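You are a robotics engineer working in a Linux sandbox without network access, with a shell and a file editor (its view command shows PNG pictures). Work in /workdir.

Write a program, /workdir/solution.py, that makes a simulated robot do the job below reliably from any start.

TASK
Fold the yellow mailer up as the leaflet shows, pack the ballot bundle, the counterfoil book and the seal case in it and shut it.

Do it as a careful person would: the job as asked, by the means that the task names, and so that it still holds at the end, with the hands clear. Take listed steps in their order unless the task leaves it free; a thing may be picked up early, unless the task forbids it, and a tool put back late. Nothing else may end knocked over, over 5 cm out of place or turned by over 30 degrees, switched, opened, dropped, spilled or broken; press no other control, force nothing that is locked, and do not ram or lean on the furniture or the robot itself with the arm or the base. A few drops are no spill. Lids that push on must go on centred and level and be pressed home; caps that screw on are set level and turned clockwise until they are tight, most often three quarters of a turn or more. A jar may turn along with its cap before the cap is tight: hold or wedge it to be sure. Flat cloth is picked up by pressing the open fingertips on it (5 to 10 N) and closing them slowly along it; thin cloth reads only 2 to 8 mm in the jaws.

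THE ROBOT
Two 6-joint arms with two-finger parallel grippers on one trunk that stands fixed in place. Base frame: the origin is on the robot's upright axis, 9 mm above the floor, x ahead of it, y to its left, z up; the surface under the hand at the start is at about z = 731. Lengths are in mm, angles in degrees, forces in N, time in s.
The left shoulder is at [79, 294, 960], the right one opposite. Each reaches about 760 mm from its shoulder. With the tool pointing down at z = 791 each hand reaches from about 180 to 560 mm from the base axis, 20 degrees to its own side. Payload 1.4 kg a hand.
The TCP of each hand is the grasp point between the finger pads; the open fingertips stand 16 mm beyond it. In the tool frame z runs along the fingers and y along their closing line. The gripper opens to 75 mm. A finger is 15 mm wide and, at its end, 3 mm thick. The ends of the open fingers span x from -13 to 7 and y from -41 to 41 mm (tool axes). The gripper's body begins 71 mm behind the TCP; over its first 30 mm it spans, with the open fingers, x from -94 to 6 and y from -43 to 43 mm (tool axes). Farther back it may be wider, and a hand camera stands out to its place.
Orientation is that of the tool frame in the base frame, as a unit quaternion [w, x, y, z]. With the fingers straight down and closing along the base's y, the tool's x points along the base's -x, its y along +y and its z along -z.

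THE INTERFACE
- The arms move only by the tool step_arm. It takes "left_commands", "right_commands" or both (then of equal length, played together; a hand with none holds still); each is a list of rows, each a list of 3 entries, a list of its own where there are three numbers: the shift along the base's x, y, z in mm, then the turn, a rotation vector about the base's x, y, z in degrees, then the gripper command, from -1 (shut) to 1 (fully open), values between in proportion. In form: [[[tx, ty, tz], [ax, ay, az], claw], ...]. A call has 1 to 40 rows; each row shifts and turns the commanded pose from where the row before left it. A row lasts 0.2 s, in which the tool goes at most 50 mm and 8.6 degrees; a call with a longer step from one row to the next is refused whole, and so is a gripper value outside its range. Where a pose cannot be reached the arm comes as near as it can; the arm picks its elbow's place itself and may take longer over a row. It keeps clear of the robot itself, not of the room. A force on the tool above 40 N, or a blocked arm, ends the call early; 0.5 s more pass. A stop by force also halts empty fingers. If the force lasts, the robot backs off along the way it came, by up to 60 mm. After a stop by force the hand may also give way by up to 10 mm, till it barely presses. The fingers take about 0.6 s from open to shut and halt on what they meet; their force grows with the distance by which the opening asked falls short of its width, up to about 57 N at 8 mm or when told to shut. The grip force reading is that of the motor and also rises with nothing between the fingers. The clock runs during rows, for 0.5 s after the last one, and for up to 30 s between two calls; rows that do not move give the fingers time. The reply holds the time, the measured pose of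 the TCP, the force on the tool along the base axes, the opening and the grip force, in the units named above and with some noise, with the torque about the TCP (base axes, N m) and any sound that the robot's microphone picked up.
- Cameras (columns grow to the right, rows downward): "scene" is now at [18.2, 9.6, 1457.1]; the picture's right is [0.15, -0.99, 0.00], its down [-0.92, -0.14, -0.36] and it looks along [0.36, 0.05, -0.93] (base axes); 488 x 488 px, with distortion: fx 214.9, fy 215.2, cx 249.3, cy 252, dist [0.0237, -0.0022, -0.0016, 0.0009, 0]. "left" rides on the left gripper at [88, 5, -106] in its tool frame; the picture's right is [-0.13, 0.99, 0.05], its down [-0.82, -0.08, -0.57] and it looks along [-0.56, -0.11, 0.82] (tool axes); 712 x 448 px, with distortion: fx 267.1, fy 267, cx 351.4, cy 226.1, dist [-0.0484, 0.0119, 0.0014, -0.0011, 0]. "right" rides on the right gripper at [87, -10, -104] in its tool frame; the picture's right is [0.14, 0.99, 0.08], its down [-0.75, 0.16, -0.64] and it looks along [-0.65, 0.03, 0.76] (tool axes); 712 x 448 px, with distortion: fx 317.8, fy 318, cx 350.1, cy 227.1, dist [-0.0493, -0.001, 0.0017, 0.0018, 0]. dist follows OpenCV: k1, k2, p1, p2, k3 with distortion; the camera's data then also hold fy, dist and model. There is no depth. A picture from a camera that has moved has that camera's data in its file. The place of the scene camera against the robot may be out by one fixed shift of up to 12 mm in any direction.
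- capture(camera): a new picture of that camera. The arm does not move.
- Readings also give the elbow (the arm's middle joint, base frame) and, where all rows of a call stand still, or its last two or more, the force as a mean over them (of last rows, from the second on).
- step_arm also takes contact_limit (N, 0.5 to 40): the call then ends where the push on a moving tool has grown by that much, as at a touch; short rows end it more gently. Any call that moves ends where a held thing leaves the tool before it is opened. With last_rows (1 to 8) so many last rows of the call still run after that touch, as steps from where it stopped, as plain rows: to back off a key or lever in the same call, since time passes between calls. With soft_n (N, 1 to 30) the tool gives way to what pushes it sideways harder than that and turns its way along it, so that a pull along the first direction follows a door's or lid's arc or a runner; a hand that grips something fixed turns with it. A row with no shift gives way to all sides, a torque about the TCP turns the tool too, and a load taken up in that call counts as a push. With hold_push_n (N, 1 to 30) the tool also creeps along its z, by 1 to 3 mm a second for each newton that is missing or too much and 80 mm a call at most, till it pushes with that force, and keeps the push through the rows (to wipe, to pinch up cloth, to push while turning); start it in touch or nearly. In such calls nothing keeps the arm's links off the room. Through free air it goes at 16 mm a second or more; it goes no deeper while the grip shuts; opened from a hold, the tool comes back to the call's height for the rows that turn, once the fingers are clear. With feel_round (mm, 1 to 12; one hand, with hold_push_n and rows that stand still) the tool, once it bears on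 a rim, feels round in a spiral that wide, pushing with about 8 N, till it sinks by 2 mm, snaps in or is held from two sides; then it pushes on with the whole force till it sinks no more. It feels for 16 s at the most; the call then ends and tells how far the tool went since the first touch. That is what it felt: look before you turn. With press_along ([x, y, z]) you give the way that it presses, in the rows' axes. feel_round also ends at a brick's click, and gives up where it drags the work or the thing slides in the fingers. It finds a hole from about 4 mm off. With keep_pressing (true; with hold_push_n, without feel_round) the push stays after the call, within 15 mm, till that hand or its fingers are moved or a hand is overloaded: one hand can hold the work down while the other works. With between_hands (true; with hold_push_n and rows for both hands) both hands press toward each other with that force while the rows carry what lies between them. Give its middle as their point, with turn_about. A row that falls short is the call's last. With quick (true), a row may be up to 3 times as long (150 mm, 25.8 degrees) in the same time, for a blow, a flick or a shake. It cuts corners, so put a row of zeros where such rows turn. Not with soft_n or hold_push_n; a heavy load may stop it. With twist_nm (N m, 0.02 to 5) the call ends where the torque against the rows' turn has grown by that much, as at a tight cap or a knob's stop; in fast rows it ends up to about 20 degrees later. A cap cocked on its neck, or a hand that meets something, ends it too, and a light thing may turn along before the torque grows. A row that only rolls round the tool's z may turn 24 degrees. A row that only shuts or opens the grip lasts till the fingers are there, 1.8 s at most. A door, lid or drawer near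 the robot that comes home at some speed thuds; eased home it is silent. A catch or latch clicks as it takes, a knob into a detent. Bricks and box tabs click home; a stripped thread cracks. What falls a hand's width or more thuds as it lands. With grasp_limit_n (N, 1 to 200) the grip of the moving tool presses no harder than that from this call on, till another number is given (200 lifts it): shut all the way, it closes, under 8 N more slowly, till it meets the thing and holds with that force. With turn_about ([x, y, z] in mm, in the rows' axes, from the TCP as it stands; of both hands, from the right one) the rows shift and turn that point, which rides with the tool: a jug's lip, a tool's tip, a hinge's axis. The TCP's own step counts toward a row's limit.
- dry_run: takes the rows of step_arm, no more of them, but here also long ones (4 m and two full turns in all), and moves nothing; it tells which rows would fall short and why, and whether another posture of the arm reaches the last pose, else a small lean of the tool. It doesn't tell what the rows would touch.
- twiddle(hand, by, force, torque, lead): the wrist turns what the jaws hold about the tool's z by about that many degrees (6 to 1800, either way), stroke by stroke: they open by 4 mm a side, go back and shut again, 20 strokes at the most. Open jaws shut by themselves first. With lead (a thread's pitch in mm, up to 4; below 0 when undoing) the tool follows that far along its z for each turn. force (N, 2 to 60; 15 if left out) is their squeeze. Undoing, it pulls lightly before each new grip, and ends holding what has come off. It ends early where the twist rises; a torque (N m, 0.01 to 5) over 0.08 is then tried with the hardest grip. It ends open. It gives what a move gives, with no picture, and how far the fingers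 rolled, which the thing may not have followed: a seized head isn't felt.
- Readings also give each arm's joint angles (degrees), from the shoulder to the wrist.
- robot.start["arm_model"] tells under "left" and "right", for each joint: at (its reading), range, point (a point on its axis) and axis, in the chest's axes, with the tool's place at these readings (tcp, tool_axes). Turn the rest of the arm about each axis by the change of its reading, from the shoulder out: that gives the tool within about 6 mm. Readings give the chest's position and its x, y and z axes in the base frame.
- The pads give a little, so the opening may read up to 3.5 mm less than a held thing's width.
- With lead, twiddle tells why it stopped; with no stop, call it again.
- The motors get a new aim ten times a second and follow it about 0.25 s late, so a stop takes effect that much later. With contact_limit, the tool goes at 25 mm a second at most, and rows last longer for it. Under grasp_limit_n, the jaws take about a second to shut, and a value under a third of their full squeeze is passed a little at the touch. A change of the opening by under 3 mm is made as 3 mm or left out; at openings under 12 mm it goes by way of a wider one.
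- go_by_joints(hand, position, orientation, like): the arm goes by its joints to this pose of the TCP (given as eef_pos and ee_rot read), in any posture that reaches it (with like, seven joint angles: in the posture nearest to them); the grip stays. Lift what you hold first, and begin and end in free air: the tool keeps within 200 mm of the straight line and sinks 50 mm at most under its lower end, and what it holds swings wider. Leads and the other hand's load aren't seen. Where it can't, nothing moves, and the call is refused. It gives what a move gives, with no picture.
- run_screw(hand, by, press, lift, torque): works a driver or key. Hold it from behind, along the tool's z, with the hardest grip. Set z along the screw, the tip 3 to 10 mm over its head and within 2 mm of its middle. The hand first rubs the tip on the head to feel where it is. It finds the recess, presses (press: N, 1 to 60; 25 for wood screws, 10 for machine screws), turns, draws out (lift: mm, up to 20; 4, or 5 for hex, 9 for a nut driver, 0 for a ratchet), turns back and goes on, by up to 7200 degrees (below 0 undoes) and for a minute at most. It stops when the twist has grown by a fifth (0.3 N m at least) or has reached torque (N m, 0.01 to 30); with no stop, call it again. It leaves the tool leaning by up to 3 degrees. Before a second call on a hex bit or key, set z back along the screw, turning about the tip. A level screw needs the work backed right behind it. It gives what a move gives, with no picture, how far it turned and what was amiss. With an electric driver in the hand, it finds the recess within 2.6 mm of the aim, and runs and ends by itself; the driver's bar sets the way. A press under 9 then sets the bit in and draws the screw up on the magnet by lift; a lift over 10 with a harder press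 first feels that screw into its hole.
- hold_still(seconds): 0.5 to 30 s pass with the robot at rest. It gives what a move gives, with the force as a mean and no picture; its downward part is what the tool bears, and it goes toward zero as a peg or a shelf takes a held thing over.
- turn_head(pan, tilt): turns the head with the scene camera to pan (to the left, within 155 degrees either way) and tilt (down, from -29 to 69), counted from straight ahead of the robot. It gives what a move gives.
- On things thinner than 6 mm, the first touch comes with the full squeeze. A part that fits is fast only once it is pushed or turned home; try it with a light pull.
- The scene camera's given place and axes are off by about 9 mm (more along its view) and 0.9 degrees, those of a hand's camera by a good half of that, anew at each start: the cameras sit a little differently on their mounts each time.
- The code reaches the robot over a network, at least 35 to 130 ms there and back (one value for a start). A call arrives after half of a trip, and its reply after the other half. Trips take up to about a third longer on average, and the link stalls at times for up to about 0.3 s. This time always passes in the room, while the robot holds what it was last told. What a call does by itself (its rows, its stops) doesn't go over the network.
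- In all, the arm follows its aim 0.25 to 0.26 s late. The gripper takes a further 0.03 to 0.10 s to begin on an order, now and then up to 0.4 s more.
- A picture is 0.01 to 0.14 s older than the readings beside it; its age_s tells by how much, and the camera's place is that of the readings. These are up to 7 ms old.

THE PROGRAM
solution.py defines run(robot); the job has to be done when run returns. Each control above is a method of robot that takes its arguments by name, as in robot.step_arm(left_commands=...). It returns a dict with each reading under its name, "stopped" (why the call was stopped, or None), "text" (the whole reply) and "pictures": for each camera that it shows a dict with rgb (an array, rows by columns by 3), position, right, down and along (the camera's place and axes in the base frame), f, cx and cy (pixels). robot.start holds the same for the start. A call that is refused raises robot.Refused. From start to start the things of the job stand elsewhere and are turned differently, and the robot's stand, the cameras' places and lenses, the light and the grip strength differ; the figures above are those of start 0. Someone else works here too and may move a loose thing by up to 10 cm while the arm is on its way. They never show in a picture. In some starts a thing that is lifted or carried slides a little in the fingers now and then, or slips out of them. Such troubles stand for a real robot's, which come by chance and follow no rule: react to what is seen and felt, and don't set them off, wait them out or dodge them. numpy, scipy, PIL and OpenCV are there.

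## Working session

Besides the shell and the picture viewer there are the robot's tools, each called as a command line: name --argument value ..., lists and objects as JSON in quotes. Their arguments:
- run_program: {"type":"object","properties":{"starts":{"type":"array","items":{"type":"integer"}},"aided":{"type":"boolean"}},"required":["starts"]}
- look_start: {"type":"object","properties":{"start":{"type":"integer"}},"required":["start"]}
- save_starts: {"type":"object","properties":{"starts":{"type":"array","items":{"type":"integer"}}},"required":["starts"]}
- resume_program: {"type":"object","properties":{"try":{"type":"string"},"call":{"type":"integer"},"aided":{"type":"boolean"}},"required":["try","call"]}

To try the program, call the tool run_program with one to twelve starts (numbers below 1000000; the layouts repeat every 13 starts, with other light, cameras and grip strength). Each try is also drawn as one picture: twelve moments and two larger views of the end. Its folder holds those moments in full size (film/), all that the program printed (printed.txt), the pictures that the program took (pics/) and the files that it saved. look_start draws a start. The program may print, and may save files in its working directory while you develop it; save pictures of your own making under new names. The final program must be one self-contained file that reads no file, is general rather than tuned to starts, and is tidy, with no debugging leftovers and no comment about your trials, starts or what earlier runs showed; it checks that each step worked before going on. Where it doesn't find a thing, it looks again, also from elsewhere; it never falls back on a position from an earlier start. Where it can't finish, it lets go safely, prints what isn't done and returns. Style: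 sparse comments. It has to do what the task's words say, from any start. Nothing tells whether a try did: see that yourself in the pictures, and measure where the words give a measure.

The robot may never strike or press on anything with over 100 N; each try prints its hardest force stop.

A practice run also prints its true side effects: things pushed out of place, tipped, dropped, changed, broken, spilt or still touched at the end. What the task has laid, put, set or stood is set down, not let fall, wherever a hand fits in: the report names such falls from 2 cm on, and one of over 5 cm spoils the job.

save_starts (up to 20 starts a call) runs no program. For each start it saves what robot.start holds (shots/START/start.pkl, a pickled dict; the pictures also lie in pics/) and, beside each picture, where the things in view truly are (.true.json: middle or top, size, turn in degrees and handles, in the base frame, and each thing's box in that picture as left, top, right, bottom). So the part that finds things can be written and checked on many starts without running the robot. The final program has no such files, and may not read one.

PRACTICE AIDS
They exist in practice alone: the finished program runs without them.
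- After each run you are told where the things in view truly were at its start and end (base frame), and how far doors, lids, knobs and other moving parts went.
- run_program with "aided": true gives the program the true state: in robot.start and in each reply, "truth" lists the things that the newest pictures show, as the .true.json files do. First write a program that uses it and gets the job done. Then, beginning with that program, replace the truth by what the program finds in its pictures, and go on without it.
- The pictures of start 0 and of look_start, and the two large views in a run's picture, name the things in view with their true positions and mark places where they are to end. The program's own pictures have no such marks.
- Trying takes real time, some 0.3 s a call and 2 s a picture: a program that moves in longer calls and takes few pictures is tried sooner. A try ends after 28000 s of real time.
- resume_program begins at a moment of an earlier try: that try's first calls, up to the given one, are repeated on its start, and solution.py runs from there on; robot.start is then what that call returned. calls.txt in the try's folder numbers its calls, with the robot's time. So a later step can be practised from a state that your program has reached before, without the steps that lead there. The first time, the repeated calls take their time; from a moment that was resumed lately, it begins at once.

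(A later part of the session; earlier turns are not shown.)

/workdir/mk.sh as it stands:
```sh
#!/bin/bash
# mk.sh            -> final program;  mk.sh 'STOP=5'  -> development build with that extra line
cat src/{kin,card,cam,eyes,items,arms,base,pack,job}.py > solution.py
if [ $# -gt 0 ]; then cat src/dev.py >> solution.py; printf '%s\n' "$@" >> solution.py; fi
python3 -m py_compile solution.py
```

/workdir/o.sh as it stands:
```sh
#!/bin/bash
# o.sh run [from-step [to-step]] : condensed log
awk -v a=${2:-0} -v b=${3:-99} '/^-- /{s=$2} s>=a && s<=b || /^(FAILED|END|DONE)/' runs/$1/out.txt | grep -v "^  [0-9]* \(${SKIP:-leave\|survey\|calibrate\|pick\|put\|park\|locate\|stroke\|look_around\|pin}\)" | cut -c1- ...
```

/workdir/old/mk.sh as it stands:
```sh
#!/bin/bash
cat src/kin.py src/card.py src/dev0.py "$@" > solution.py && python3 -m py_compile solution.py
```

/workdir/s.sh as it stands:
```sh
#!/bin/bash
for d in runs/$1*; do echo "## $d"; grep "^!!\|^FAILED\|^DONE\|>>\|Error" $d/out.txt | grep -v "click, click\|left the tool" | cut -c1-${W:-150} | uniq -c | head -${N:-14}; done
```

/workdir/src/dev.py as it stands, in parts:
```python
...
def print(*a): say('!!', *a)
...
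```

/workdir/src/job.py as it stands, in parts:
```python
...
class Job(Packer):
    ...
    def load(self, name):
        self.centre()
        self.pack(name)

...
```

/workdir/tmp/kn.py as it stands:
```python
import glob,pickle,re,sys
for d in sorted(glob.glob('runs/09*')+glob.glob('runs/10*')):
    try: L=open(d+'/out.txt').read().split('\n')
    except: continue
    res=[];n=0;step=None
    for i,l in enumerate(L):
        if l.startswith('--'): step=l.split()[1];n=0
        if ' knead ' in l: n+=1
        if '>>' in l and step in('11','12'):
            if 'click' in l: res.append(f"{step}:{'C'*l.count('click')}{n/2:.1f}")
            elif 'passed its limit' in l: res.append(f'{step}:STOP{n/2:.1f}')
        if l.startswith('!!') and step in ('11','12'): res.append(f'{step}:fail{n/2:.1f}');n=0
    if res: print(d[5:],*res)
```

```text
truly, parts that move: yellow mailer right front ear turns from 90 (shut) to 0 (open) degrees: -0 at the start, -73.8 to 172 on the way, 89.6 at the end; yellow mailer front wall turns from 90 (shut) to 0 (open) degrees: 0 at the start, 0 to 160.2 on the way, 89.3 at the end; yellow mailer right outer wall turns from 90 (shut) to 0 (open) degrees: -0 at the start, -0 to 90.3 on the way, 89.6 at the end; yellow mailer right wall top turns from 90 (shut) to 0 (open) degrees: 0 at the start, -0.3 to 96 on the way, 89.1 at the end; yellow mailer right inner wall turns from 90 (shut) to 0 (open) degrees: 0 at the start, 0 to 109.4 on the way, 90.3 at the end; yellow mailer right back ear turns from 90 (shut) to 0 (open) degrees: 0 at the start, -30.4 to 164 on the way, 89.6 at the end; yellow mailer left front ear turns from 90 (shut) to 0 (open) degrees: -0 at the start, -73.8 to 172 on the way, 89.6 at the end; yellow mailer back wall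 turns from 90 (shut) to 0 (open) degrees: -0 at the start, -0.8 to 149.6 on the way, 91 at the end

start 211: the program ran to its end; ended at 1118 s after 553 calls; force stops 2, the hardest at 40 N; side effects: none; picture: runs/104_start211/film.png
truly, at the start (base frame, mm): yellow mailer middle [409.0, -86.0, 743.0], turned -80.0 degrees; ballot bundle middle [350.0, 406.0, 749.0], turned 54.0 degrees; yellow mailer inside top [413.0, -85.0, 744.0], turned -80.0 degrees; counterfoil book middle [287.0, -505.0, 749.0], turned 94.0 degrees; seal case middle [588.0, 281.0, 749.0], turned 7.0 degrees; yellow mailer front wall middle [308.0, -103.0, 743.0], turned to 0.0 degrees (shut 90.0, open 0.0); yellow mailer right front ear middle [332.0, -236.0, 743.0], turned to -0.0 degrees (shut 90.0, open 0.0); yellow mailer right outer wall middle [433.0, -229.0, 743.0], turned to -0.0 degrees (shut 90.0, open 0.0); yellow mailer left front ear middle [286.0, 30.0, 743.0], turned to -0.0 degrees (shut 90.0, open 0.0); yellow mailer right wall top middle [440.0, -268.0, 743.0], turned to 0.0 degrees (shut 90.0, open 0.0); yellow mailer left outer wall middle [384.0, 57.0, 743.0], turned to 0.0 degrees (shut 90.0, open 0.0); yellow mailer back wall middle [511.0, -68.0, 743.0], turned to -0.0 degrees (shut 90.0, open 0.0); yellow mailer right inner wall middle [447.0, -307.0, 743.0], turned to 0.0 degrees (shut 90.0, open 0.0); yellow mailer right back ear middle [532.0, -202.0, 743.0], turned to 0.0 degrees (shut 90.0, open 0.0); yellow mailer left wall top middle [377.0, 96.0, 743.0], turned to 0.0 degrees (shut 90.0, open 0.0); yellow mailer left back ear middle [486.0, 65.0, 743.0], turned to 0.0 degrees (shut 90.0, open 0.0)
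truly, at the end (base frame, mm): yellow mailer middle [405.0, 3.0, 743.0], turned -86.0 degrees; yellow mailer left wall top middle [397.0, 108.0, 816.0], turned to 89.1 degrees (shut 90.0, open 0.0); yellow mailer right wall top middle [412.0, -102.0, 816.0], turned to 90.4 degrees (shut 90.0, open 0.0); yellow mailer right front ear middle [376.0, -105.0, 778.0], turned to 89.6 degrees (shut 90.0, open 0.0); yellow mailer left front ear middle [360.0, 105.0, 778.0], turned to 89.6 degrees (shut 90.0, open 0.0); yellow mailer left outer wall middle [397.0, 111.0, 779.0], turned to 89.6 degrees (shut 90.0, open 0.0); yellow mailer right outer wall middle [412.0, -105.0, 779.0], turned to 89.6 degrees (shut 90.0, open 0.0); yellow mailer left inner wall middle [397.0, 104.0, 780.0], turned to 90.3 degrees (shut 90.0, open 0.0); yellow mailer right inner wall middle [412.0, -98.0, 780.0], turned to 89.1 degrees (shut 90.0, open 0.0); yellow mailer left lid wing middle [398.0, 98.0, 786.0], turned to 93.3 degrees (shut 90.0, open 0.0); yellow mailer right lid wing middle [412.0, -92.0, 786.0], turned to 93.9 degrees (shut 90.0, open 0.0); yellow mailer front wall middle [338.0, -2.0, 779.0], turned to 89.3 degrees (shut 90.0, open 0.0); yellow mailer tuck flap middle [341.0, -2.0, 778.0], turned to 88.7 degrees (shut 90.0, open 0.0); yellow mailer lid middle [405.0, 3.0, 813.0], turned to 91.0 degrees (shut 90.0, open 0.0); yellow mailer back wall middle [470.0, 8.0, 779.0], turned to 91.0 degrees (shut 90.0, open 0.0); leaflet middle [760.0, -412.0, 874.0], turned -97.0 degrees
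truly, parts that move: yellow mailer front wall turns from 90 (shut) to 0 (open) degrees: 0 at the start, 0 to 159.7 on the way, 89.3 at the end; yellow mailer right front ear turns from 90 (shut) to 0 (open) degrees: -0 at the start, -72.3 to 171.9 on the way, 89.6 at the end; yellow mailer right outer wall turns from 90 (shut) to 0 (open) degrees: -0 at the start, -0 to 90.3 on the way, 89.6 at the end; yellow mailer left front ear turns from 90 (shut) to 0 (open) degrees: -0 at the start, -72.3 to 171.9 on the way, 89.6 at the end; yellow mailer right wall top turns from 90 (shut) to 0 (open) degrees: 0 at the start, -0.3 to 94.2 on the way, 90.4 at the end; yellow mailer left outer wall turns from 90 (shut) to 0 (open) degrees: 0 at the start, 0 to 90.4 on the way, 89.6 at the end; yellow mailer back wall turns from 90 (shut) to 0 (open) degrees: -0 at the start, -1 to 149.4 on the way, 91 at the end; yellow mailer right inner wall turns from 90 (shut) to 0 (open) degrees: 0 at the start, 0 to 108.3 on the way, 89.1 at the end
latch the left wall: the tabs do not click
latch the left wall: the tabs do not click
```

```bash
cd /workdir && ls runs/104_start202 runs/104_start202/pics | tail -22; tail -30 runs/104_start202/calls.txt | cut -c1-200
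```

```text
452_left.json
452_left.png
453_right.json
453_right.png
454_scene.json
454_scene.png
456_scene.json
456_scene.png
457_right.json
457_right.png
460_right.json
460_right.png
468_left.json
468_left.png
469_right.json
469_right.png
470_scene.json
470_scene.png
472_scene.json
472_scene.png
473_right.json
473_right.png
415 734.6 s step_arm
416 734.7 s capture
417 734.8 s capture
418 734.9 s capture
419 738.2 s step_arm
420 738.3 s capture
421 739.0 s capture
422 742.7 s step_arm
423 745.9 s step_arm
424 746.0 s capture
425 747.4 s step_arm
426 748.4 s step_arm
427 750.0 s step_arm
428 751.6 s step_arm
429 753.0 s step_arm
430 754.4 s step_arm
431 757.1 s step_arm
432 757.2 s capture
433 757.3 s capture
434 757.4 s capture
435 760.6 s step_arm
436 760.7 s capture
437 761.4 s capture
438 764.9 s step_arm
439 766.0 s step_arm
440 767.2 s step_arm
441 768.8 s step_arm
442 770.5 s step_arm
443 771.9 s step_arm
444 773.2 s step_arm
```

```bash
cd /workdir && python3 - <<'E'
import cv2,numpy as np,json
d='runs/104_start202/pics/'
ims=[cv2.imread(d+n+'.png') for n in ('456_scene','457_right','460_right','454_scene')]
ims=[cv2.resize(i,(int(i.shape[1]*448/i.shape[0]),448)) for i in ims]
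cv2.imwrite('tmp/a.png',np.vstack([np.hstack(ims[:2]),np.hstack(ims[3:1:-1])]))
for n in ('457_right','460_right'): print(json.load(open(d+n+'.json')))
E
```

```text
{'position': [195.1, -487.2, 1095.3], 'right': [-0.181, 0.9792, -0.0915], 'down': [0.747, 0.1974, 0.6348], 'along': [0.6397, 0.0466, -0.7672], 'f': 335.3, 'cx': 355.4, 'cy': 214.9, 'fy': 335.3, 'dist': [-0.0921, 0.0195, -0.0004, 0.0019, 0], 'model': 'radial', 'age_s': 0.1}
{'position': [287.7, -23.1, 859.3], 'right': [-0.1206, 0.9848, -0.1253], 'down': [0.313, 0.1576, 0.9365], 'along': [0.942, 0.0737, -0.3273], 'f': 335.3, 'cx': 355.4, 'cy': 214.9, 'fy': 335.3, 'dist': [-0.0921, 0.0195, -0.0004, 0.0019, 0], 'model': 'radial', 'age_s': 0.08}
```

View /workdir/tmp/a.png

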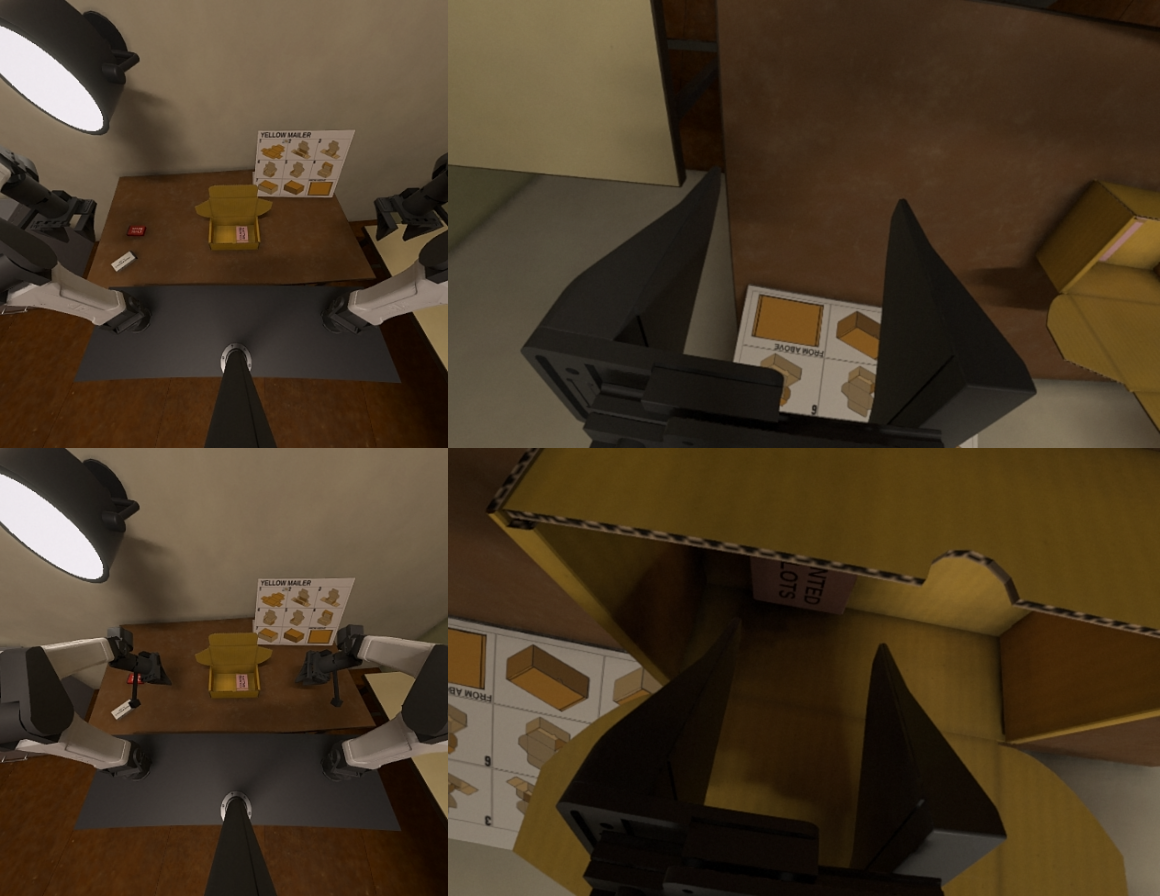

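```bash
cd /workdir && cp solution.py old/solution_104.py && cat tmp/sp.py && ./mk.sh 'STOP=15' && grep -c . runs/104_start208/calls.txt
```

```text
# show hand-camera spot pictures with true and found outlines: sp.py run:call ...
import re,glob
import sys,pickle;exec(open("solution.py").read())
from PIL import Image
ims=[]
for a in sys.argv[1:]:
    run,n=a.split(':');n=int(n);run='runs/'+run
    L=pickle.load(open(run+'/log.pkl','rb'));e=[e for e in L if e['n']==n][0];c=e['kw']['camera']
    name,x,y,h=re.search(rf'\* {n} spot \w+ (\w+ \w+) \w+ \[(-?\d+) (-?\d+) (-?\d+)',open(run+'/out.txt').read()).groups()
    F=[x for x in L if 'follow' in x];f=next((x for x in F if x['n']>n),F[-1])['follow'][0]
    v=View(c,e['reply']['pictures'][c],e['last']);v.settle(f['errors']);im=np.ascontiguousarray(e['reply']['pictures'][c]['rgb'])
    P=pose([int(x),int(y),f['frame'][2,3]-1.5],rz(int(h)))
    for p in v.project(footprint(name,P)[::2]+[0,0,16]): cv2.circle(im,tuple(int(k) for k in p),3,(0,255,0),-1)
    ims.append(im)
while len(ims)%2: ims.append(ims[0]*0)
Image.fromarray(np.vstack([np.hstack(ims[i:i+2]) for i in range(0,len(ims),2)])).save('tmp/sp.png')
459
```

run_program --starts '[202,204,207,208,211]' --aided true

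```text
start 202: the program ran to its end; ended at 726 s after 406 calls; force stops 0; side effects: none; picture: runs/105_start202/film.png
truly, at the start (base frame, mm): yellow mailer middle [408.0, 133.0, 738.0], turned -112.0 degrees; ballot bundle middle [374.0, -290.0, 745.0], turned 0.0 degrees; yellow mailer inside top [411.0, 131.0, 740.0], turned -112.0 degrees; counterfoil book middle [297.0, 485.0, 745.0], turned 135.0 degrees; seal case middle [449.0, 475.0, 745.0], turned -91.0 degrees; yellow mailer right front ear middle [262.0, 46.0, 738.0], turned to -0.0 degrees (shut 90.0, open 0.0); yellow mailer right outer wall middle [353.0, -1.0, 738.0], turned to -0.0 degrees (shut 90.0, open 0.0); yellow mailer right wall top middle [338.0, -38.0, 738.0], turned to 0.0 degrees (shut 90.0, open 0.0); yellow mailer right inner wall middle [323.0, -75.0, 738.0], turned to 0.0 degrees (shut 90.0, open 0.0); yellow mailer front wall middle [313.0, 172.0, 738.0], turned to 0.0 degrees (shut 90.0, open 0.0); yellow mailer right back ear middle [451.0, -31.0, 738.0], turned to 0.0 degrees (shut 90.0, open 0.0); yellow mailer back wall middle [503.0, 94.0, 738.0], turned to -0.0 degrees (shut 90.0, open 0.0); yellow mailer right lid wing middle [550.0, -60.0, 738.0], turned to 0.0 degrees (shut 90.0, open 0.0); yellow mailer left front ear middle [365.0, 296.0, 738.0], turned to -0.0 degrees (shut 90.0, open 0.0); yellow mailer left outer wall middle [463.0, 267.0, 738.0], turned to 0.0 degrees (shut 90.0, open 0.0); yellow mailer lid middle [597.0, 56.0, 738.0], turned to -0.0 degrees (shut 90.0, open 0.0)
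truly, at the end (base frame, mm): yellow mailer middle [418.0, 7.0, 738.0], turned -88.0 degrees; ballot bundle middle [424.0, -30.0, 748.0], turned 1.0 degrees; yellow mailer inside top [422.0, 8.0, 740.0], turned -88.0 degrees; counterfoil book middle [297.0, 485.0, 745.0], turned 135.0 degrees; seal case middle [449.0, 475.0, 745.0], turned -91.0 degrees; yellow mailer left lid wing middle [473.0, 132.0, 877.0], turned to 16.1 degrees (shut 90.0, open 0.0); yellow mailer left wall top middle [415.0, 113.0, 811.0], turned to 90.4 degrees (shut 90.0, open 0.0); yellow mailer right wall top middle [421.0, -98.0, 811.0], turned to 91.0 degrees (shut 90.0, open 0.0); yellow mailer left front ear middle [378.0, 112.0, 774.0], turned to 89.6 degrees (shut 90.0, open 0.0); yellow mailer right front ear middle [384.0, -99.0, 774.0], turned to 89.6 degrees (shut 90.0, open 0.0); yellow mailer left outer wall middle [415.0, 116.0, 775.0], turned to 89.6 degrees (shut 90.0, open 0.0); yellow mailer right lid wing middle [486.0, -115.0, 877.0], turned to 1.4 degrees (shut 90.0, open 0.0); yellow mailer left inner wall middle [415.0, 109.0, 775.0], turned to 89.1 degrees (shut 90.0, open 0.0); yellow mailer right outer wall middle [421.0, -101.0, 775.0], turned to 89.6 degrees (shut 90.0, open 0.0); yellow mailer right inner wall middle [421.0, -94.0, 775.0], turned to 88.4 degrees (shut 90.0, open 0.0); yellow mailer left back ear middle [452.0, 113.0, 773.0], turned to 89.6 degrees (shut 90.0, open 0.0)
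truly, parts that move: yellow mailer right front ear turns from 90 (shut) to 0 (open) degrees: -0 at the start, -73.5 to 172 on the way, 89.6 at the end; yellow mailer right outer wall turns from 90 (shut) to 0 (open) degrees: -0 at the start, -0 to 90.4 on the way, 89.6 at the end; yellow mailer right wall top turns from 90 (shut) to 0 (open) degrees: 0 at the start, -0.3 to 96.6 on the way, 91 at the end; yellow mailer right inner wall turns from 90 (shut) to 0 (open) degrees: 0 at the start, 0 to 109.4 on the way, 88.4 at the end; yellow mailer front wall turns from 90 (shut) to 0 (open) degrees: 0 at the start, 0 to 160.1 on the way, 89.2 at the end; yellow mailer right back ear turns from 90 (shut) to 0 (open) degrees: 0 at the start, -30 to 170.7 on the way, 89.6 at the end; yellow mailer back wall turns from 90 (shut) to 0 (open) degrees: -0 at the start, -0.8 to 149.6 on the way, 90 at the end; yellow mailer right lid wing turns from 90 (shut) to 0 (open) degrees: 0 at the start, 0 to 3.7 on the way, 1.4 at the end

start 204: the program ran to its end; ended at 986 s after 551 calls; force stops 1, the hardest at 40 N; side effects: none; picture: runs/105_start204/film.png
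truly, at the start (base frame, mm): yellow mailer middle [422.0, -108.0, 736.0], turned 27.0 degrees; ballot bundle middle [462.0, 487.0, 743.0], turned -72.0 degrees; yellow mailer inside top [420.0, -105.0, 738.0], turned 27.0 degrees; counterfoil book middle [482.0, -340.0, 743.0], turned -23.0 degrees; seal case middle [609.0, 348.0, 743.0], turned -116.0 degrees; yellow mailer left back ear middle [255.0, -77.0, 736.0], turned to 0.0 degrees (shut 90.0, open 0.0); yellow mailer left outer wall middle [292.0, -173.0, 736.0], turned to -0.0 degrees (shut 90.0, open 0.0); yellow mailer back wall middle [376.0, -16.0, 736.0], turned to -0.0 degrees (shut 90.0, open 0.0); yellow mailer left wall top middle [256.0, -191.0, 736.0], turned to 0.0 degrees (shut 90.0, open 0.0); yellow mailer left lid wing middle [219.0, 20.0, 736.0], turned to 0.0 degrees (shut 90.0, open 0.0); yellow mailer left inner wall middle [221.0, -208.0, 736.0], turned to 0.0 degrees (shut 90.0, open 0.0); yellow mailer tuck flap middle [287.0, 162.0, 736.0], turned to -0.0 degrees (shut 90.0, open 0.0); yellow mailer lid middle [330.0, 75.0, 736.0], turned to -0.0 degrees (shut 90.0, open 0.0); yellow mailer left front ear middle [346.0, -259.0, 736.0], turned to -0.0 degrees (shut 90.0, open 0.0); yellow mailer front wall middle [468.0, -200.0, 736.0], turned to 0.0 degrees (shut 90.0, open 0.0); yellow mailer right lid wing middle [442.0, 131.0, 736.0], turned to 0.0 degrees (shut 90.0, open 0.0)
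truly, at the end (base frame, mm): yellow mailer middle [418.0, -1.0, 736.0], turned -89.0 degrees; ballot bundle middle [423.0, 36.0, 746.0], turned -179.0 degrees; yellow mailer inside top [422.0, -1.0, 738.0], turned -89.0 degrees; counterfoil book middle [423.0, -39.0, 746.0], turned 0.0 degrees; seal case middle [604.0, 358.0, 743.0], turned -174.0 degrees; yellow mailer left wall top middle [416.0, 104.0, 810.0], turned to 82.4 degrees (shut 90.0, open 0.0); yellow mailer left lid wing middle [476.0, 123.0, 875.0], turned to 17.1 degrees (shut 90.0, open 0.0); yellow mailer right wall top middle [419.0, -107.0, 809.0], turned to 90.9 degrees (shut 90.0, open 0.0); yellow mailer left front ear middle [379.0, 103.0, 772.0], turned to 89.6 degrees (shut 90.0, open 0.0); yellow mailer right front ear middle [382.0, -107.0, 772.0], turned to 89.6 degrees (shut 90.0, open 0.0); yellow mailer right lid wing middle [487.0, -125.0, 875.0], turned to 1.3 degrees (shut 90.0, open 0.0); yellow mailer left outer wall middle [416.0, 107.0, 773.0], turned to 89.7 degrees (shut 90.0, open 0.0); yellow mailer left inner wall middle [416.0, 100.0, 774.0], turned to 97.0 degrees (shut 90.0, open 0.0); yellow mailer right outer wall middle [419.0, -110.0, 773.0], turned to 89.6 degrees (shut 90.0, open 0.0); yellow mailer right inner wall middle [419.0, -103.0, 773.0], turned to 88.6 degrees (shut 90.0, open 0.0); yellow mailer left back ear middle [453.0, 104.0, 772.0], turned to 89.6 degrees (shut 90.0, open 0.0)
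truly, parts that move: yellow mailer left back ear turns from 90 (shut) to 0 (open) degrees: 0 at the start, -28.6 to 158.6 on the way, 89.6 at the end; yellow mailer left outer wall turns from 90 (shut) to 0 (open) degrees: -0 at the start, -0 to 90.4 on the way, 89.7 at the end; yellow mailer back wall turns from 90 (shut) to 0 (open) degrees: -0 at the start, -1 to 149.2 on the way, 89.1 at the end; yellow mailer left wall top turns from 90 (shut) to 0 (open) degrees: 0 at the start, -0.2 to 83.9 on the way, 82.4 at the end; yellow mailer left lid wing turns from 90 (shut) to 0 (open) degrees: 0 at the start, 0 to 49.4 on the way, 17.1 at the end; yellow mailer left inner wall turns from 90 (shut) to 0 (open) degrees: 0 at the start, 0 to 115.4 on the way, 97 at the end; yellow mailer tuck flap turns from 90 (shut) to 0 (open) degrees: -0 at the start, -0.3 to -0 on the way, -0.2 at the end; yellow mailer lid turns from 90 (shut) to 0 (open) degrees: -0 at the start, -0 to 6.2 on the way, 0.4 at the end

start 207: the program ran to its end; ended at 898 s after 504 calls; force stops 0; side effects: none; picture: runs/105_start207/film.png
truly, at the start (base frame, mm): yellow mailer middle [477.0, 60.0, 749.0], turned -179.0 degrees; ballot bundle middle [525.0, -355.0, 755.0], turned -140.0 degrees; yellow mailer inside top [477.0, 56.0, 750.0], turned -179.0 degrees; counterfoil book middle [526.0, 286.0, 755.0], turned 53.0 degrees; seal case middle [451.0, 454.0, 755.0], turned -140.0 degrees; yellow mailer right back ear middle [343.0, -44.0, 749.0], turned to 0.0 degrees (shut 90.0, open 0.0); yellow mailer right lid wing middle [355.0, -147.0, 749.0], turned to 0.0 degrees (shut 90.0, open 0.0); yellow mailer right outer wall middle [332.0, 58.0, 749.0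], turned to -0.0 degrees (shut 90.0, open 0.0); yellow mailer right wall top middle [292.0, 57.0, 749.0], turned to 0.0 degrees (shut 90.0, open 0.0); yellow mailer right inner wall middle [253.0, 57.0, 749.0], turned to 0.0 degrees (shut 90.0, open 0.0); yellow mailer back wall middle [478.0, -44.0, 749.0], turned to -0.0 degrees (shut 90.0, open 0.0); yellow mailer lid middle [479.0, -145.0, 749.0], turned to 0.0 degrees (shut 90.0, open 0.0); yellow mailer right front ear middle [341.0, 160.0, 749.0], turned to -0.0 degrees (shut 90.0, open 0.0); yellow mailer tuck flap middle [481.0, -243.0, 749.0], turned to -0.0 degrees (shut 90.0, open 0.0); yellow mailer front wall middle [476.0, 162.0, 749.0], turned to 0.0 degrees (shut 90.0, open 0.0); yellow mailer left lid wing middle [604.0, -144.0, 749.0], turned to 0.0 degrees (shut 90.0, open 0.0)
truly, at the end (base frame, mm): yellow mailer middle [407.0, 5.0, 749.0], turned -89.0 degrees; ballot bundle middle [409.0, -31.0, 758.0], turned -178.0 degrees; yellow mailer inside top [411.0, 5.0, 750.0], turned -89.0 degrees; counterfoil book middle [414.0, 43.0, 758.0], turned 1.0 degrees; seal case middle [477.0, 446.0, 755.0], turned -162.0 degrees; yellow mailer left wall top middle [406.0, 111.0, 822.0], turned to 90.4 degrees (shut 90.0, open 0.0); yellow mailer left lid wing middle [459.0, 128.0, 887.0], turned to 26.2 degrees (shut 90.0, open 0.0); yellow mailer right wall top middle [408.0, -100.0, 822.0], turned to 91.7 degrees (shut 90.0, open 0.0); yellow mailer left front ear middle [369.0, 110.0, 785.0], turned to 89.6 degrees (shut 90.0, open 0.0); yellow mailer right front ear middle [372.0, -100.0, 785.0], turned to 89.6 degrees (shut 90.0, open 0.0); yellow mailer left outer wall middle [406.0, 114.0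, 786.0], turned to 89.6 degrees (shut 90.0, open 0.0); yellow mailer right lid wing middle [473.0, -118.0, 888.0], turned to 1.4 degrees (shut 90.0, open 0.0); yellow mailer left inner wall middle [406.0, 107.0, 786.0], turned to 89.0 degrees (shut 90.0, open 0.0); yellow mailer right outer wall middle [408.0, -103.0, 786.0], turned to 89.6 degrees (shut 90.0, open 0.0); yellow mailer right inner wall middle [408.0, -96.0, 786.0], turned to 87.8 degrees (shut 90.0, open 0.0); yellow mailer right back ear middle [445.0, -99.0, 784.0], turned to 89.6 degrees (shut 90.0, open 0.0)
truly, parts that move: yellow mailer right back ear turns from 90 (shut) to 0 (open) degrees: 0 at the start, -29.2 to 164.4 on the way, 89.6 at the end; yellow mailer right lid wing turns from 90 (shut) to 0 (open) degrees: 0 at the start, 0 to 2.6 on the way, 1.4 at the end; yellow mailer right outer wall turns from 90 (shut) to 0 (open) degrees: -0 at the start, -0 to 90.3 on the way, 89.6 at the end; yellow mailer right wall top turns from 90 (shut) to 0 (open) degrees: 0 at the start, -0.3 to 97.9 on the way, 91.7 at the end; yellow mailer right inner wall turns from 90 (shut) to 0 (open) degrees: 0 at the start, 0 to 109.4 on the way, 87.8 at the end; yellow mailer back wall turns from 90 (shut) to 0 (open) degrees: -0 at the start, -0.8 to 149.3 on the way, 90 at the end; yellow mailer lid turns from 90 (shut) to 0 (open) degrees: 0 at the start, -0.1 to 6.9 on the way, 0.9 at the end; yellow mailer right front ear turns from 90 (shut) to 0 (open) degrees: -0 at the start, -72.9 to 172 on the way, 89.6 at the end

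start 208: the program ran to its end; ended at 715 s after 381 calls; force stops 0; side effects: none; picture: runs/105_start208/film.png
truly, at the start (base frame, mm): yellow mailer middle [376.0, -18.0, 750.0], turned -98.0 degrees; ballot bundle middle [529.0, 333.0, 756.0], turned 98.0 degrees; yellow mailer inside top [380.0, -18.0, 751.0], turned -98.0 degrees; counterfoil book middle [549.0, -268.0, 756.0], turned 46.0 degrees; seal case middle [283.0, 393.0, 756.0], turned 85.0 degrees; yellow mailer left front ear middle [294.0, 130.0, 750.0], turned to -0.0 degrees (shut 90.0, open 0.0); yellow mailer left outer wall middle [396.0, 126.0, 750.0], turned to 0.0 degrees (shut 90.0, open 0.0); yellow mailer left wall top middle [401.0, 166.0, 750.0], turned to 0.0 degrees (shut 90.0, open 0.0); yellow mailer left inner wall middle [406.0, 205.0, 750.0], turned to 0.0 degrees (shut 90.0, open 0.0); yellow mailer front wall middle [275.0, -4.0, 750.0], turned to 0.0 degrees (shut 90.0, open 0.0); yellow mailer right inner wall middle [347.0, -240.0, 750.0], turned to 0.0 degrees (shut 90.0, open 0.0); yellow mailer left back ear middle [495.0, 103.0, 750.0], turned to 0.0 degrees (shut 90.0, open 0.0); yellow mailer right wall top middle [352.0, -201.0, 750.0], turned to 0.0 degrees (shut 90.0, open 0.0); yellow mailer right outer wall middle [357.0, -161.0, 750.0], turned to -0.0 degrees (shut 90.0, open 0.0); yellow mailer back wall middle [479.0, -31.0, 750.0], turned to 0.0 degrees (shut 90.0, open 0.0); yellow mailer right front ear middle [258.0, -138.0, 750.0], turned to -0.0 degrees (shut 90.0, open 0.0)
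truly, at the end (base frame, mm): yellow mailer middle [415.0, 3.0, 750.0], turned -89.0 degrees; ballot bundle middle [420.0, 41.0, 759.0], turned -179.0 degrees; yellow mailer inside top [419.0, 3.0, 751.0], turned -89.0 degrees; counterfoil book middle [415.0, -35.0, 759.0], turned 2.0 degrees; seal case middle [283.0, 393.0, 756.0], turned 85.0 degrees; yellow mailer left wall top middle [413.0, 108.0, 823.0], turned to 87.4 degrees (shut 90.0, open 0.0); yellow mailer left lid wing middle [474.0, 127.0, 889.0], turned to 15.1 degrees (shut 90.0, open 0.0); yellow mailer right wall top middle [417.0, -103.0, 823.0], turned to 92.1 degrees (shut 90.0, open 0.0); yellow mailer left front ear middle [376.0, 107.0, 786.0], turned to 89.6 degrees (shut 90.0, open 0.0); yellow mailer right front ear middle [380.0, -103.0, 786.0], turned to 89.6 degrees (shut 90.0, open 0.0); yellow mailer left outer wall middle [413.0, 111.0, 787.0], turned to 89.6 degrees (shut 90.0, open 0.0); yellow mailer left inner wall middle [413.0, 104.0, 787.0], turned to 92.0 degrees (shut 90.0, open 0.0); yellow mailer right outer wall middle [417.0, -106.0, 787.0], turned to 89.6 degrees (shut 90.0, open 0.0); yellow mailer right lid wing middle [485.0, -121.0, 889.0], turned to 1.4 degrees (shut 90.0, open 0.0); yellow mailer right inner wall middle [417.0, -99.0, 787.0], turned to 87.3 degrees (shut 90.0, open 0.0); yellow mailer left back ear middle [450.0, 108.0, 786.0], turned to 89.6 degrees (shut 90.0, open 0.0)
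truly, parts that move: yellow mailer left front ear turns from 90 (shut) to 0 (open) degrees: -0 at the start, -72.4 to 171.9 on the way, 89.6 at the end; yellow mailer left outer wall turns from 90 (shut) to 0 (open) degrees: 0 at the start, 0 to 90.4 on the way, 89.6 at the end; yellow mailer left wall top turns from 90 (shut) to 0 (open) degrees: 0 at the start, -0.1 to 90.7 on the way, 87.4 at the end; yellow mailer left inner wall turns from 90 (shut) to 0 (open) degrees: 0 at the start, 0 to 119.5 on the way, 92 at the end; yellow mailer front wall turns from 90 (shut) to 0 (open) degrees: 0 at the start, 0 to 159.7 on the way, 89 at the end; yellow mailer right inner wall turns from 90 (shut) to 0 (open) degrees: 0 at the start, 0 to 105.5 on the way, 87.3 at the end; yellow mailer left back ear turns from 90 (shut) to 0 (open) degrees: 0 at the start, -28.7 to 155.1 on the way, 89.6 at the end; yellow mailer right wall top turns from 90 (shut) to 0 (open) degrees: 0 at the start, -0.3 to 96.2 on the way, 92.1 at the end

start 211: the program ran to its end; ended at 680 s after 356 calls; force stops 0; side effects: none; picture: runs/105_start211/film.png
truly, at the start (base frame, mm): yellow mailer middle [409.0, -86.0, 743.0], turned -80.0 degrees; ballot bundle middle [350.0, 406.0, 749.0], turned 54.0 degrees; yellow mailer inside top [413.0, -85.0, 744.0], turned -80.0 degrees; counterfoil book middle [287.0, -505.0, 749.0], turned 94.0 degrees; seal case middle [588.0, 281.0, 749.0], turned 7.0 degrees; yellow mailer front wall middle [308.0, -103.0, 743.0], turned to 0.0 degrees (shut 90.0, open 0.0); yellow mailer right front ear middle [332.0, -236.0, 743.0], turned to -0.0 degrees (shut 90.0, open 0.0); yellow mailer right outer wall middle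 [433.0, -229.0, 743.0], turned to -0.0 degrees (shut 90.0, open 0.0); yellow mailer left front ear middle [286.0, 30.0, 743.0], turned to -0.0 degrees (shut 90.0, open 0.0); yellow mailer right wall top middle [440.0, -268.0, 743.0], turned to 0.0 degrees (shut 90.0, open 0.0); yellow mailer left outer wall middle [384.0, 57.0, 743.0], turned to 0.0 degrees (shut 90.0, open 0.0); yellow mailer back wall middle [511.0, -68.0, 743.0], turned to -0.0 degrees (shut 90.0, open 0.0); yellow mailer right inner wall middle [447.0, -307.0, 743.0], turned to 0.0 degrees (shut 90.0, open 0.0); yellow mailer right back ear middle [532.0, -202.0, 743.0], turned to 0.0 degrees (shut 90.0, open 0.0); yellow mailer left wall top middle [377.0, 96.0, 743.0], turned to 0.0 degrees (shut 90.0, open 0.0); yellow mailer left back ear middle [486.0, 65.0, 743.0], turned to 0.0 degrees (shut 90.0, open 0.0)
truly, at the end (base frame, mm): yellow mailer middle [406.0, 6.0, 743.0], turned -89.0 degrees; ballot bundle middle [411.0, 43.0, 752.0], turned 0.0 degrees; yellow mailer inside top [410.0, 6.0, 744.0], turned -89.0 degrees; counterfoil book middle [413.0, -32.0, 752.0], turned -177.0 degrees; seal case middle [585.0, 370.0, 749.0], turned 8.0 degrees; yellow mailer left wall top middle [403.0, 111.0, 816.0], turned to 85.0 degrees (shut 90.0, open 0.0); yellow mailer left lid wing middle [462.0, 130.0, 881.0], turned to 20.3 degrees (shut 90.0, open 0.0); yellow mailer right wall top middle [409.0, -99.0, 816.0], turned to 89.9 degrees (shut 90.0, open 0.0); yellow mailer left front ear middle [366.0, 110.0, 778.0], turned to 89.6 degrees (shut 90.0, open 0.0); yellow mailer right front ear middle [372.0, -100.0, 778.0], turned to 89.6 degrees (shut 90.0, open 0.0); yellow mailer left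 outer wall middle [403.0, 114.0, 779.0], turned to 89.6 degrees (shut 90.0, open 0.0); yellow mailer right lid wing middle [477.0, -117.0, 881.0], turned to 1.4 degrees (shut 90.0, open 0.0); yellow mailer left inner wall middle [403.0, 107.0, 780.0], turned to 94.4 degrees (shut 90.0, open 0.0); yellow mailer right outer wall middle [409.0, -103.0, 779.0], turned to 89.6 degrees (shut 90.0, open 0.0); yellow mailer right inner wall middle [409.0, -96.0, 780.0], turned to 89.5 degrees (shut 90.0, open 0.0); yellow mailer left back ear middle [440.0, 112.0, 778.0], turned to 89.6 degrees (shut 90.0, open 0.0)
truly, parts that move: yellow mailer front wall turns from 90 (shut) to 0 (open) degrees: 0 at the start, 0 to 159.9 on the way, 88.9 at the end; yellow mailer right front ear turns from 90 (shut) to 0 (open) degrees: -0 at the start, -73 to 172 on the way, 89.6 at the end; yellow mailer right outer wall turns from 90 (shut) to 0 (open) degrees: -0 at the start, -0 to 90.3 on the way, 89.6 at the end; yellow mailer left front ear turns from 90 (shut) to 0 (open) degrees: -0 at the start, -73 to 171.9 on the way, 89.6 at the end; yellow mailer right wall top turns from 90 (shut) to 0 (open) degrees: 0 at the start, -0.3 to 94.7 on the way, 89.9 at the end; yellow mailer left outer wall turns from 90 (shut) to 0 (open) degrees: 0 at the start, 0 to 90.4 on the way, 89.6 at the end; yellow mailer back wall turns from 90 (shut) to 0 (open) degrees: -0 at the start, -0.9 to 149.4 on the way, 88.8 at the end; yellow mailer right inner wall turns from 90 (shut) to 0 (open) degrees: 0 at the start, 0 to 109.5 on the way, 89.5 at the end
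```

```bash
cd /workdir && python3 tmp/kn.py | grep ^105; ./s.sh 105; ./o.sh 105_start202 14 14 | grep spot | head -12
```

```text
105_start202 11:CC0.5 12:CC0.5
105_start204 11:STOP16.0 11:fail16.5 11:CC1.5 12:CC0.5
105_start207 11:CC0.0 12:CC0.0
105_start208 11:CC5.5 12:CC0.0
105_start211 11:CC0.5 12:CC0.5
## runs/105_start202
      5 !! pack the counterfoil book: the counterfoil book has moved
      1 DONE
## runs/105_start204
      1 !! put the seal case aside: the seal case has moved
      1   >> 409 ['stopped in row 3 (left hand): the force on the tool passed its limit at 40 N (the readings are from after the stop); the commanded pose is 
      1 !! latch the left wall: the tabs do not click
      1 DONE
## runs/105_start207
      1   >> 87 ["left hand out of reach, approached as far as the arm can: row 2 (row 2: the arm would meet the robot's body; short by 3.0 mm and 0.0 degrees
      1 !! slide the mailer: a pose is out of reach
      1 DONE
## runs/105_start208
      1 !! pack the ballot bundle: the ballot bundle is not in the hand
      1 DONE
## runs/105_start211
      1 DONE
 * 321 spot scene counterfoil book False [293 484 135] err [4 3 1]
 * 323 spot scene counterfoil book False [293 484 135] err [4 3 1]
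 * 324 spot right counterfoil book True [414 4 177] err [-424 252 43]
 * 325 spot scene counterfoil book True [422 -22 0] err [-448 264 46]
 * 327 spot right counterfoil book True [443 -38 90] err [-474 260 -44]
 * 337 spot scene counterfoil book False [443 -38 90] err [-474 260 -44]
 * 339 spot scene counterfoil book False [443 -38 90] err [-474 260 -44]
 * 340 spot right counterfoil book True [414 4 177] err [-424 252 43]
 * 341 spot scene counterfoil book True [422 -22 0] err [-448 264 46]
 * 343 spot right counterfoil book True [445 -40 90] err [-477 260 -44]
 * 353 spot scene counterfoil book False [445 -40 90] err [-477 260 -44]
 * 355 spot scene counterfoil book False [445 -40 90] err [-477 260 -44]
```

```bash
cd /workdir && ./o.sh 105_start204 11 11 | grep -v "let_go\|clamp" | awk '/knead/{k++; if(k>4 && !/l[ti]=/) next} !/knead/{k=0} {print}' | cut -c1-125 | head -90
```

```text
-- 11 roll the left wall in
  347 first_side r[-68 65 45]e[-1 2 -4]F[2 -1 5]g3 box[0 1 0] f=88
  348 press_lid_forward l[154 65 48]e[0 -1 -2]F[-3 1 3]g0 box[0 1 0] 
  349 press_lid_forward l[67 65 100]e[1 0 4]F[4 0 0]g0 box[-1 1 1]t4 f=92 b=92
  350 release_lid l[123 65 83]e[0 -1 -2]F[-2 1 2]g0 box[-1 1 1] f=88 b=85
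  351 release_lid l[-63 250 137]e[1 1 2]F[3 2 0]g0 box[-1 1 1] 
  352 first_side r[-55 65 74]e[2 0 0]F[-2 1 -1]g3 box[5 4 0]t14 b=76
  353 reach_under_side l[-25 280 4]e[-2 -1 -2]F[-1 -1 2]g0 box[5 4 0]t14 
  354 reach_under_side l[-25 235 4]e[4 4 -1]F[1 4 -2]g0 box[5 -2 -1]t15 
  355 first_side r[-68 65 45]e[-2 5 -4]F[0 -1 5]g3 box[1 -4 -1] lo=7 lt=4 li=3
 * 357 see 0.93 [407 -3 -1] box[2 0 0] b=76/76
  358 roll_over l[0 115 96]e[-1 -2 3]F[0 1 -1]g62 r[-66 63 45]e[-2 4 -4]F[-1 1 4]g3 box[2 0 0] lbe=91 lo=90 lt=8 li=7
  359 roll_over l[8 84 55]e[-2 -2 0]F[-2 1 3]g62 r[-66 63 45]e[-2 5 -4]F[0 0 4]g3 box[2 0 0] lbe=95 lt=46 li=61
  361 press_lid_forward r[156 65 95]e[1 1 0]F[-3 0 0]g0 box[2 0 0] 
  362 press_lid_forward r[66 65 130]e[-5 -1 1]F[2 0 -2]g0 box[-7 0 -9] b=89 lbe=90 lt=50 lw=19
  363 roll_in l[8 104 24]e[-1 -10 5]F[0 -2 2]g10 box[-6 -12 -7] lfe=90 lt=71 li=109 rw=3
  364 release_lid r[139 65 108]e[1 1 -1]F[-2 0 2]g0 box[-1 -10 -4] 
  365 release_lid r[-62 248 137]e[2 -2 1]F[2 1 0]g0 box[0 -10 -4] 
  366 seat l[12 105 24]e[1 -3 5]F[1 0 0]g8 box[8 -4 -2] 
  367 seat l[12 105 24]e[1 -3 5]F[0 -1 0]g15 box[8 -2 -2] lt=67 li=106
  368 seat l[12 105 11]e[3 1 2]F[-1 0 4]g15 box[8 2 -3] 
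  371 seat l[12 105 11]e[1 1 -1]F[-1 1 17]g15 box[8 2 -3] lt=70
  372 knead l[12 105 11]e[1 2 -1]F[-3 1 17]g9 box[8 1 -3] li=110
  373 knead l[12 105 11]e[1 0 -1]F[-1 -1 16]g15 box[8 1 -3] 
  374 knead l[12 105 11]e[1 2 -1]F[-1 1 20]g10 box[8 1 -3] 
  375 knead l[12 105 11]e[1 0 -1]F[1 -1 16]g15 box[8 1 -3] 
  382 knead l[12 105 11]e[0 0 -2]F[-1 0 18]g14 box[9 0 -3] li=108
  389 knead l[12 105 11]e[0 2 -2]F[0 1 21]g8 box[9 -1 -3] li=112
  390 knead l[12 105 11]e[0 -1 -2]F[1 -1 21]g14 box[9 0 -3] li=107
  393 knead l[12 105 11]e[1 0 -1]F[-1 1 16]g8 box[9 -1 -3] li=112
  394 knead l[12 105 11]e[0 -2 -1]F[0 -1 16]g14 box[9 -1 -3] li=107
  397 knead l[12 105 11]e[1 0 0]F[-1 0 14]g9 box[9 -1 -3] li=110
  >> 409 ['stopped in row 3 (left hand): the force on the tool passed its limit at 40 N (the readings are from after the stop
  409 knead l[14 104 13]e[0 0 0]F[0 0 4]g8 box[10 -2 -2] 
  410 latch l[8 147 71]e[-7 1 -7]F[-1 1 1]g68 box[3 -21 0] lbe=84 lo=51 lt=39 li=67
!! latch the left wall: the tabs do not click
 * 420 see 0.95 [409 -25 0] box[1 0 -1] f=86/nan b=85/nan lfe=94/89 lo=51/51 lt=31/39 li=140/67 rw=5/1
  423 tow r[-66 55 42]e[0 3 -3]F[1 0 1]g2 box[2 -2 -1] 
 * 425 see 0.92 [411 -2 -1] box[1 1 0] lfe=93/89 lt=33/38 li=143/67
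 * 430 see 0.93 [411 -2 -1] box[1 1 0] lt=32/38 li=143/67
  433 first_side r[-68 65 45]e[-1 2 -2]F[1 -1 6]g3 box[1 0 0] 
  434 press_lid_forward l[126 65 80]e[-2 -2 -2]F[-1 0 1]g0 box[1 0 0] 
  435 press_lid_forward l[67 65 100]e[1 3 -1]F[4 0 -1]g0 box[-4 2 1]t4 f=92 b=90 lbe=87 lw=9
  436 release_lid l[123 65 83]e[-3 1 -4]F[-3 -1 2]g0 box[-3 1 1] f=88 b=84 lbe=84 lw=17
  437 release_lid l[-68 251 137]e[-1 -1 0]F[2 0 0]g0 box[-3 1 1] 
  438 roll_over l[8 151 69]e[-2 1 -3]F[-1 0 2]g68 box[-3 1 1] 
  439 roll_over l[8 80 55]e[-6 4 -5]F[-4 3 4]g63 r[-68 65 45]e[-3 4 -2]F[1 -1 4]g3 box[-2 0 1] lbe=99 lo=85 li=78
  441 press_lid_forward r[143 65 105]e[-2 0 -1]F[-2 0 0]g0 box[-2 -1 1] lbe=93
  442 press_lid_forward r[66 65 130]e[-4 -1 1]F[3 0 -2]g0 box[-15 -3 -8] lbe=88 lo=80
  >> 443 ['stopped in row 15 (left hand): the held thing left the tool; the commanded pose is now the measured one']
  444 roll_in l[8 104 24]e[-7 -6 -2]F[-1 0 0]g9 box[-12 -9 -4] b=89 lo=90 lt=66 li=114
  445 release_lid r[139 65 108]e[0 2 0]F[-2 1 2]g0 box[-11 -9 -3] 
  446 release_lid r[-62 249 137]e[2 0 3]F[2 1 0]g0 box[-10 -9 -3] 
  447 seat l[12 105 24]e[-2 2 0]F[1 -1 -1]g8 box[2 0 -1] 
  448 seat l[12 105 24]e[-3 1 0]F[0 -1 -2]g15 box[2 2 -1] lt=62
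  449 seat l[12 105 11]e[2 0 2]F[-1 0 3]g15 box[5 1 -2] li=111
  452 seat l[12 105 11]e[0 0 -1]F[1 -1 13]g14 box[5 1 -2] lt=70 li=105
  453 knead l[12 105 11]e[0 2 -1]F[-2 0 15]g9 box[5 0 -2] li=110
  454 knead l[12 105 11]e[0 0 -1]F[1 -1 13]g14 box[5 1 -2] 
  455 knead l[12 105 11]e[0 2 -1]F[0 0 13]g9 box[5 0 -2] 
  >> 456 ['heard: click, click']
  456 knead l[12 105 11]e[-1 0 -2]F[0 -2 13]g15 box[5 0 -2] lt=81 li=98
  457 knead l[12 105 11]e[-1 2 -2]F[0 0 15]g9 box[4 0 -2] 
  458 knead l[12 105 11]e[0 0 -2]F[1 -1 13]g15 box[4 0 -2] 
  459 knead l[12 105 11]e[-1 2 -3]F[-1 1 18]g9 box[4 0 -2] 
  461 knead l[12 105 11]e[-1 3 -3]F[0 0 17]g9 box[4 0 -2] lt=84
  462 knead l[12 105 11]e[-1 0 -3]F[1 -1 16]g15 box[4 0 -2] li=96
  463 latch l[4 105 45]e[3 -4 3]F[2 0 -2]g30 box[3 1 -2] 
  464 latch l[-68 251 137]e[2 -1 -2]F[-2 -3 0]g0 box[3 1 -2] 
 * 468 see 0.99 [412 -1 -2] box[1 0 0] f=87/nan b=88/nan lo=90/90 lt=90/84 li=90/96
== 11 call 469 t=846
DONE
END f=89 b=89 lfe=90 lbe=90 lo=90 lt=82 li=97 lw=17 rfe=90 rbe=90 ro=90 rt=91 ri=89 wall 1173
```

```bash
cd /workdir && cat > tmp/kl.py <<'E'
import glob,pickle,sys,numpy as np
for d in sys.argv[1:]:
    L=pickle.load(open(d+'/log.pkl','rb'))
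    hand='left';out=[]
    for i,e in enumerate(L):
        if 'click' in e['reply']['text']:
            def g(e,n): return next((t['now'] for t in e['reply'].get('truth',[]) if t['name']==f'yellow mailer {n}'),np.nan)
            out.append(hand[0]+' '+' '.join(('*' if x is e else '')+f"{g(x,hand+' wall top'):.0f}" for x in L[i-1:i+9] if x['call']=='step_arm')+f" f{g(e,'front wall'):.0f} b{g(e,'back wall'):.0f}")
            hand='right'
    print(d[5:],' | '.join(out))
E
python3 tmp/kl.py runs/098_start10[1459] runs/10[1235]_*
```

```text
098_start101 l 74 *84 86 86 90 92 92 92 92 f88 b88 | r 75 *80 80 85 90 91 90 91 91 91 f88 bnan
098_start104 l 72 *82 83 84 85 86 86 86 86 f87 b88 | r 71 *84 90 90 91 90 90 90 90 90 f87 b87
098_start105 l 71 *83 84 84 85 85 85 85 85 f87 b87 | r 78 *89 89 90 90 90 90 90 90 90 f89 b88
098_start109 l 75 *82 82 82 84 84 84 84 84 f87 b89 | r 78 *81 81 81 85 88 89 90 90 90 f88 bnan
101_start104 l 72 *82 83 83 85 88 90 91 90 90 f87 b88 | r 70 *80 89 90 90 91 91 91 91 91 f88 bnan
102_start105 l 74 *84 84 84 86 86 87 87 87 87 f87 b88 | r 77 *80 80 89 89 90 90 91 91 92 f88 b88
103_start109 l 71 *89 90 90 90 91 91 92 91 91 f87 b87 | r 74 *85 88 88 90 90 90 90 90 90 f89 bnan
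105_start202 l 71 *83 84 85 88 90 91 92 92 92 f87 b90 | r 78 *87 90 90 91 90 91 91 91 91 f89 b90
105_start204 l 72 *81 82 82 83 83 84 84 84 84 f87 b88 | r 74 *86 90 90 90 90 91 91 91 91 f88 b88
105_start207 l 74 *81 81 81 88 88 91 91 92 92 f88 b90 | r 77 *80 83 89 89 90 90 91 91 92 f88 bnan
105_start208 l 72 *87 87 87 88 89 90 91 90 90 f87 b87 | r 78 *80 81 89 90 91 91 91 91 92 f88 bnan
105_start211 l 72 *83 84 84 85 86 87 87 87 87 f88 b88 | r 77 *88 90 89 90 90 90 90 90 90 f88 bnan
```

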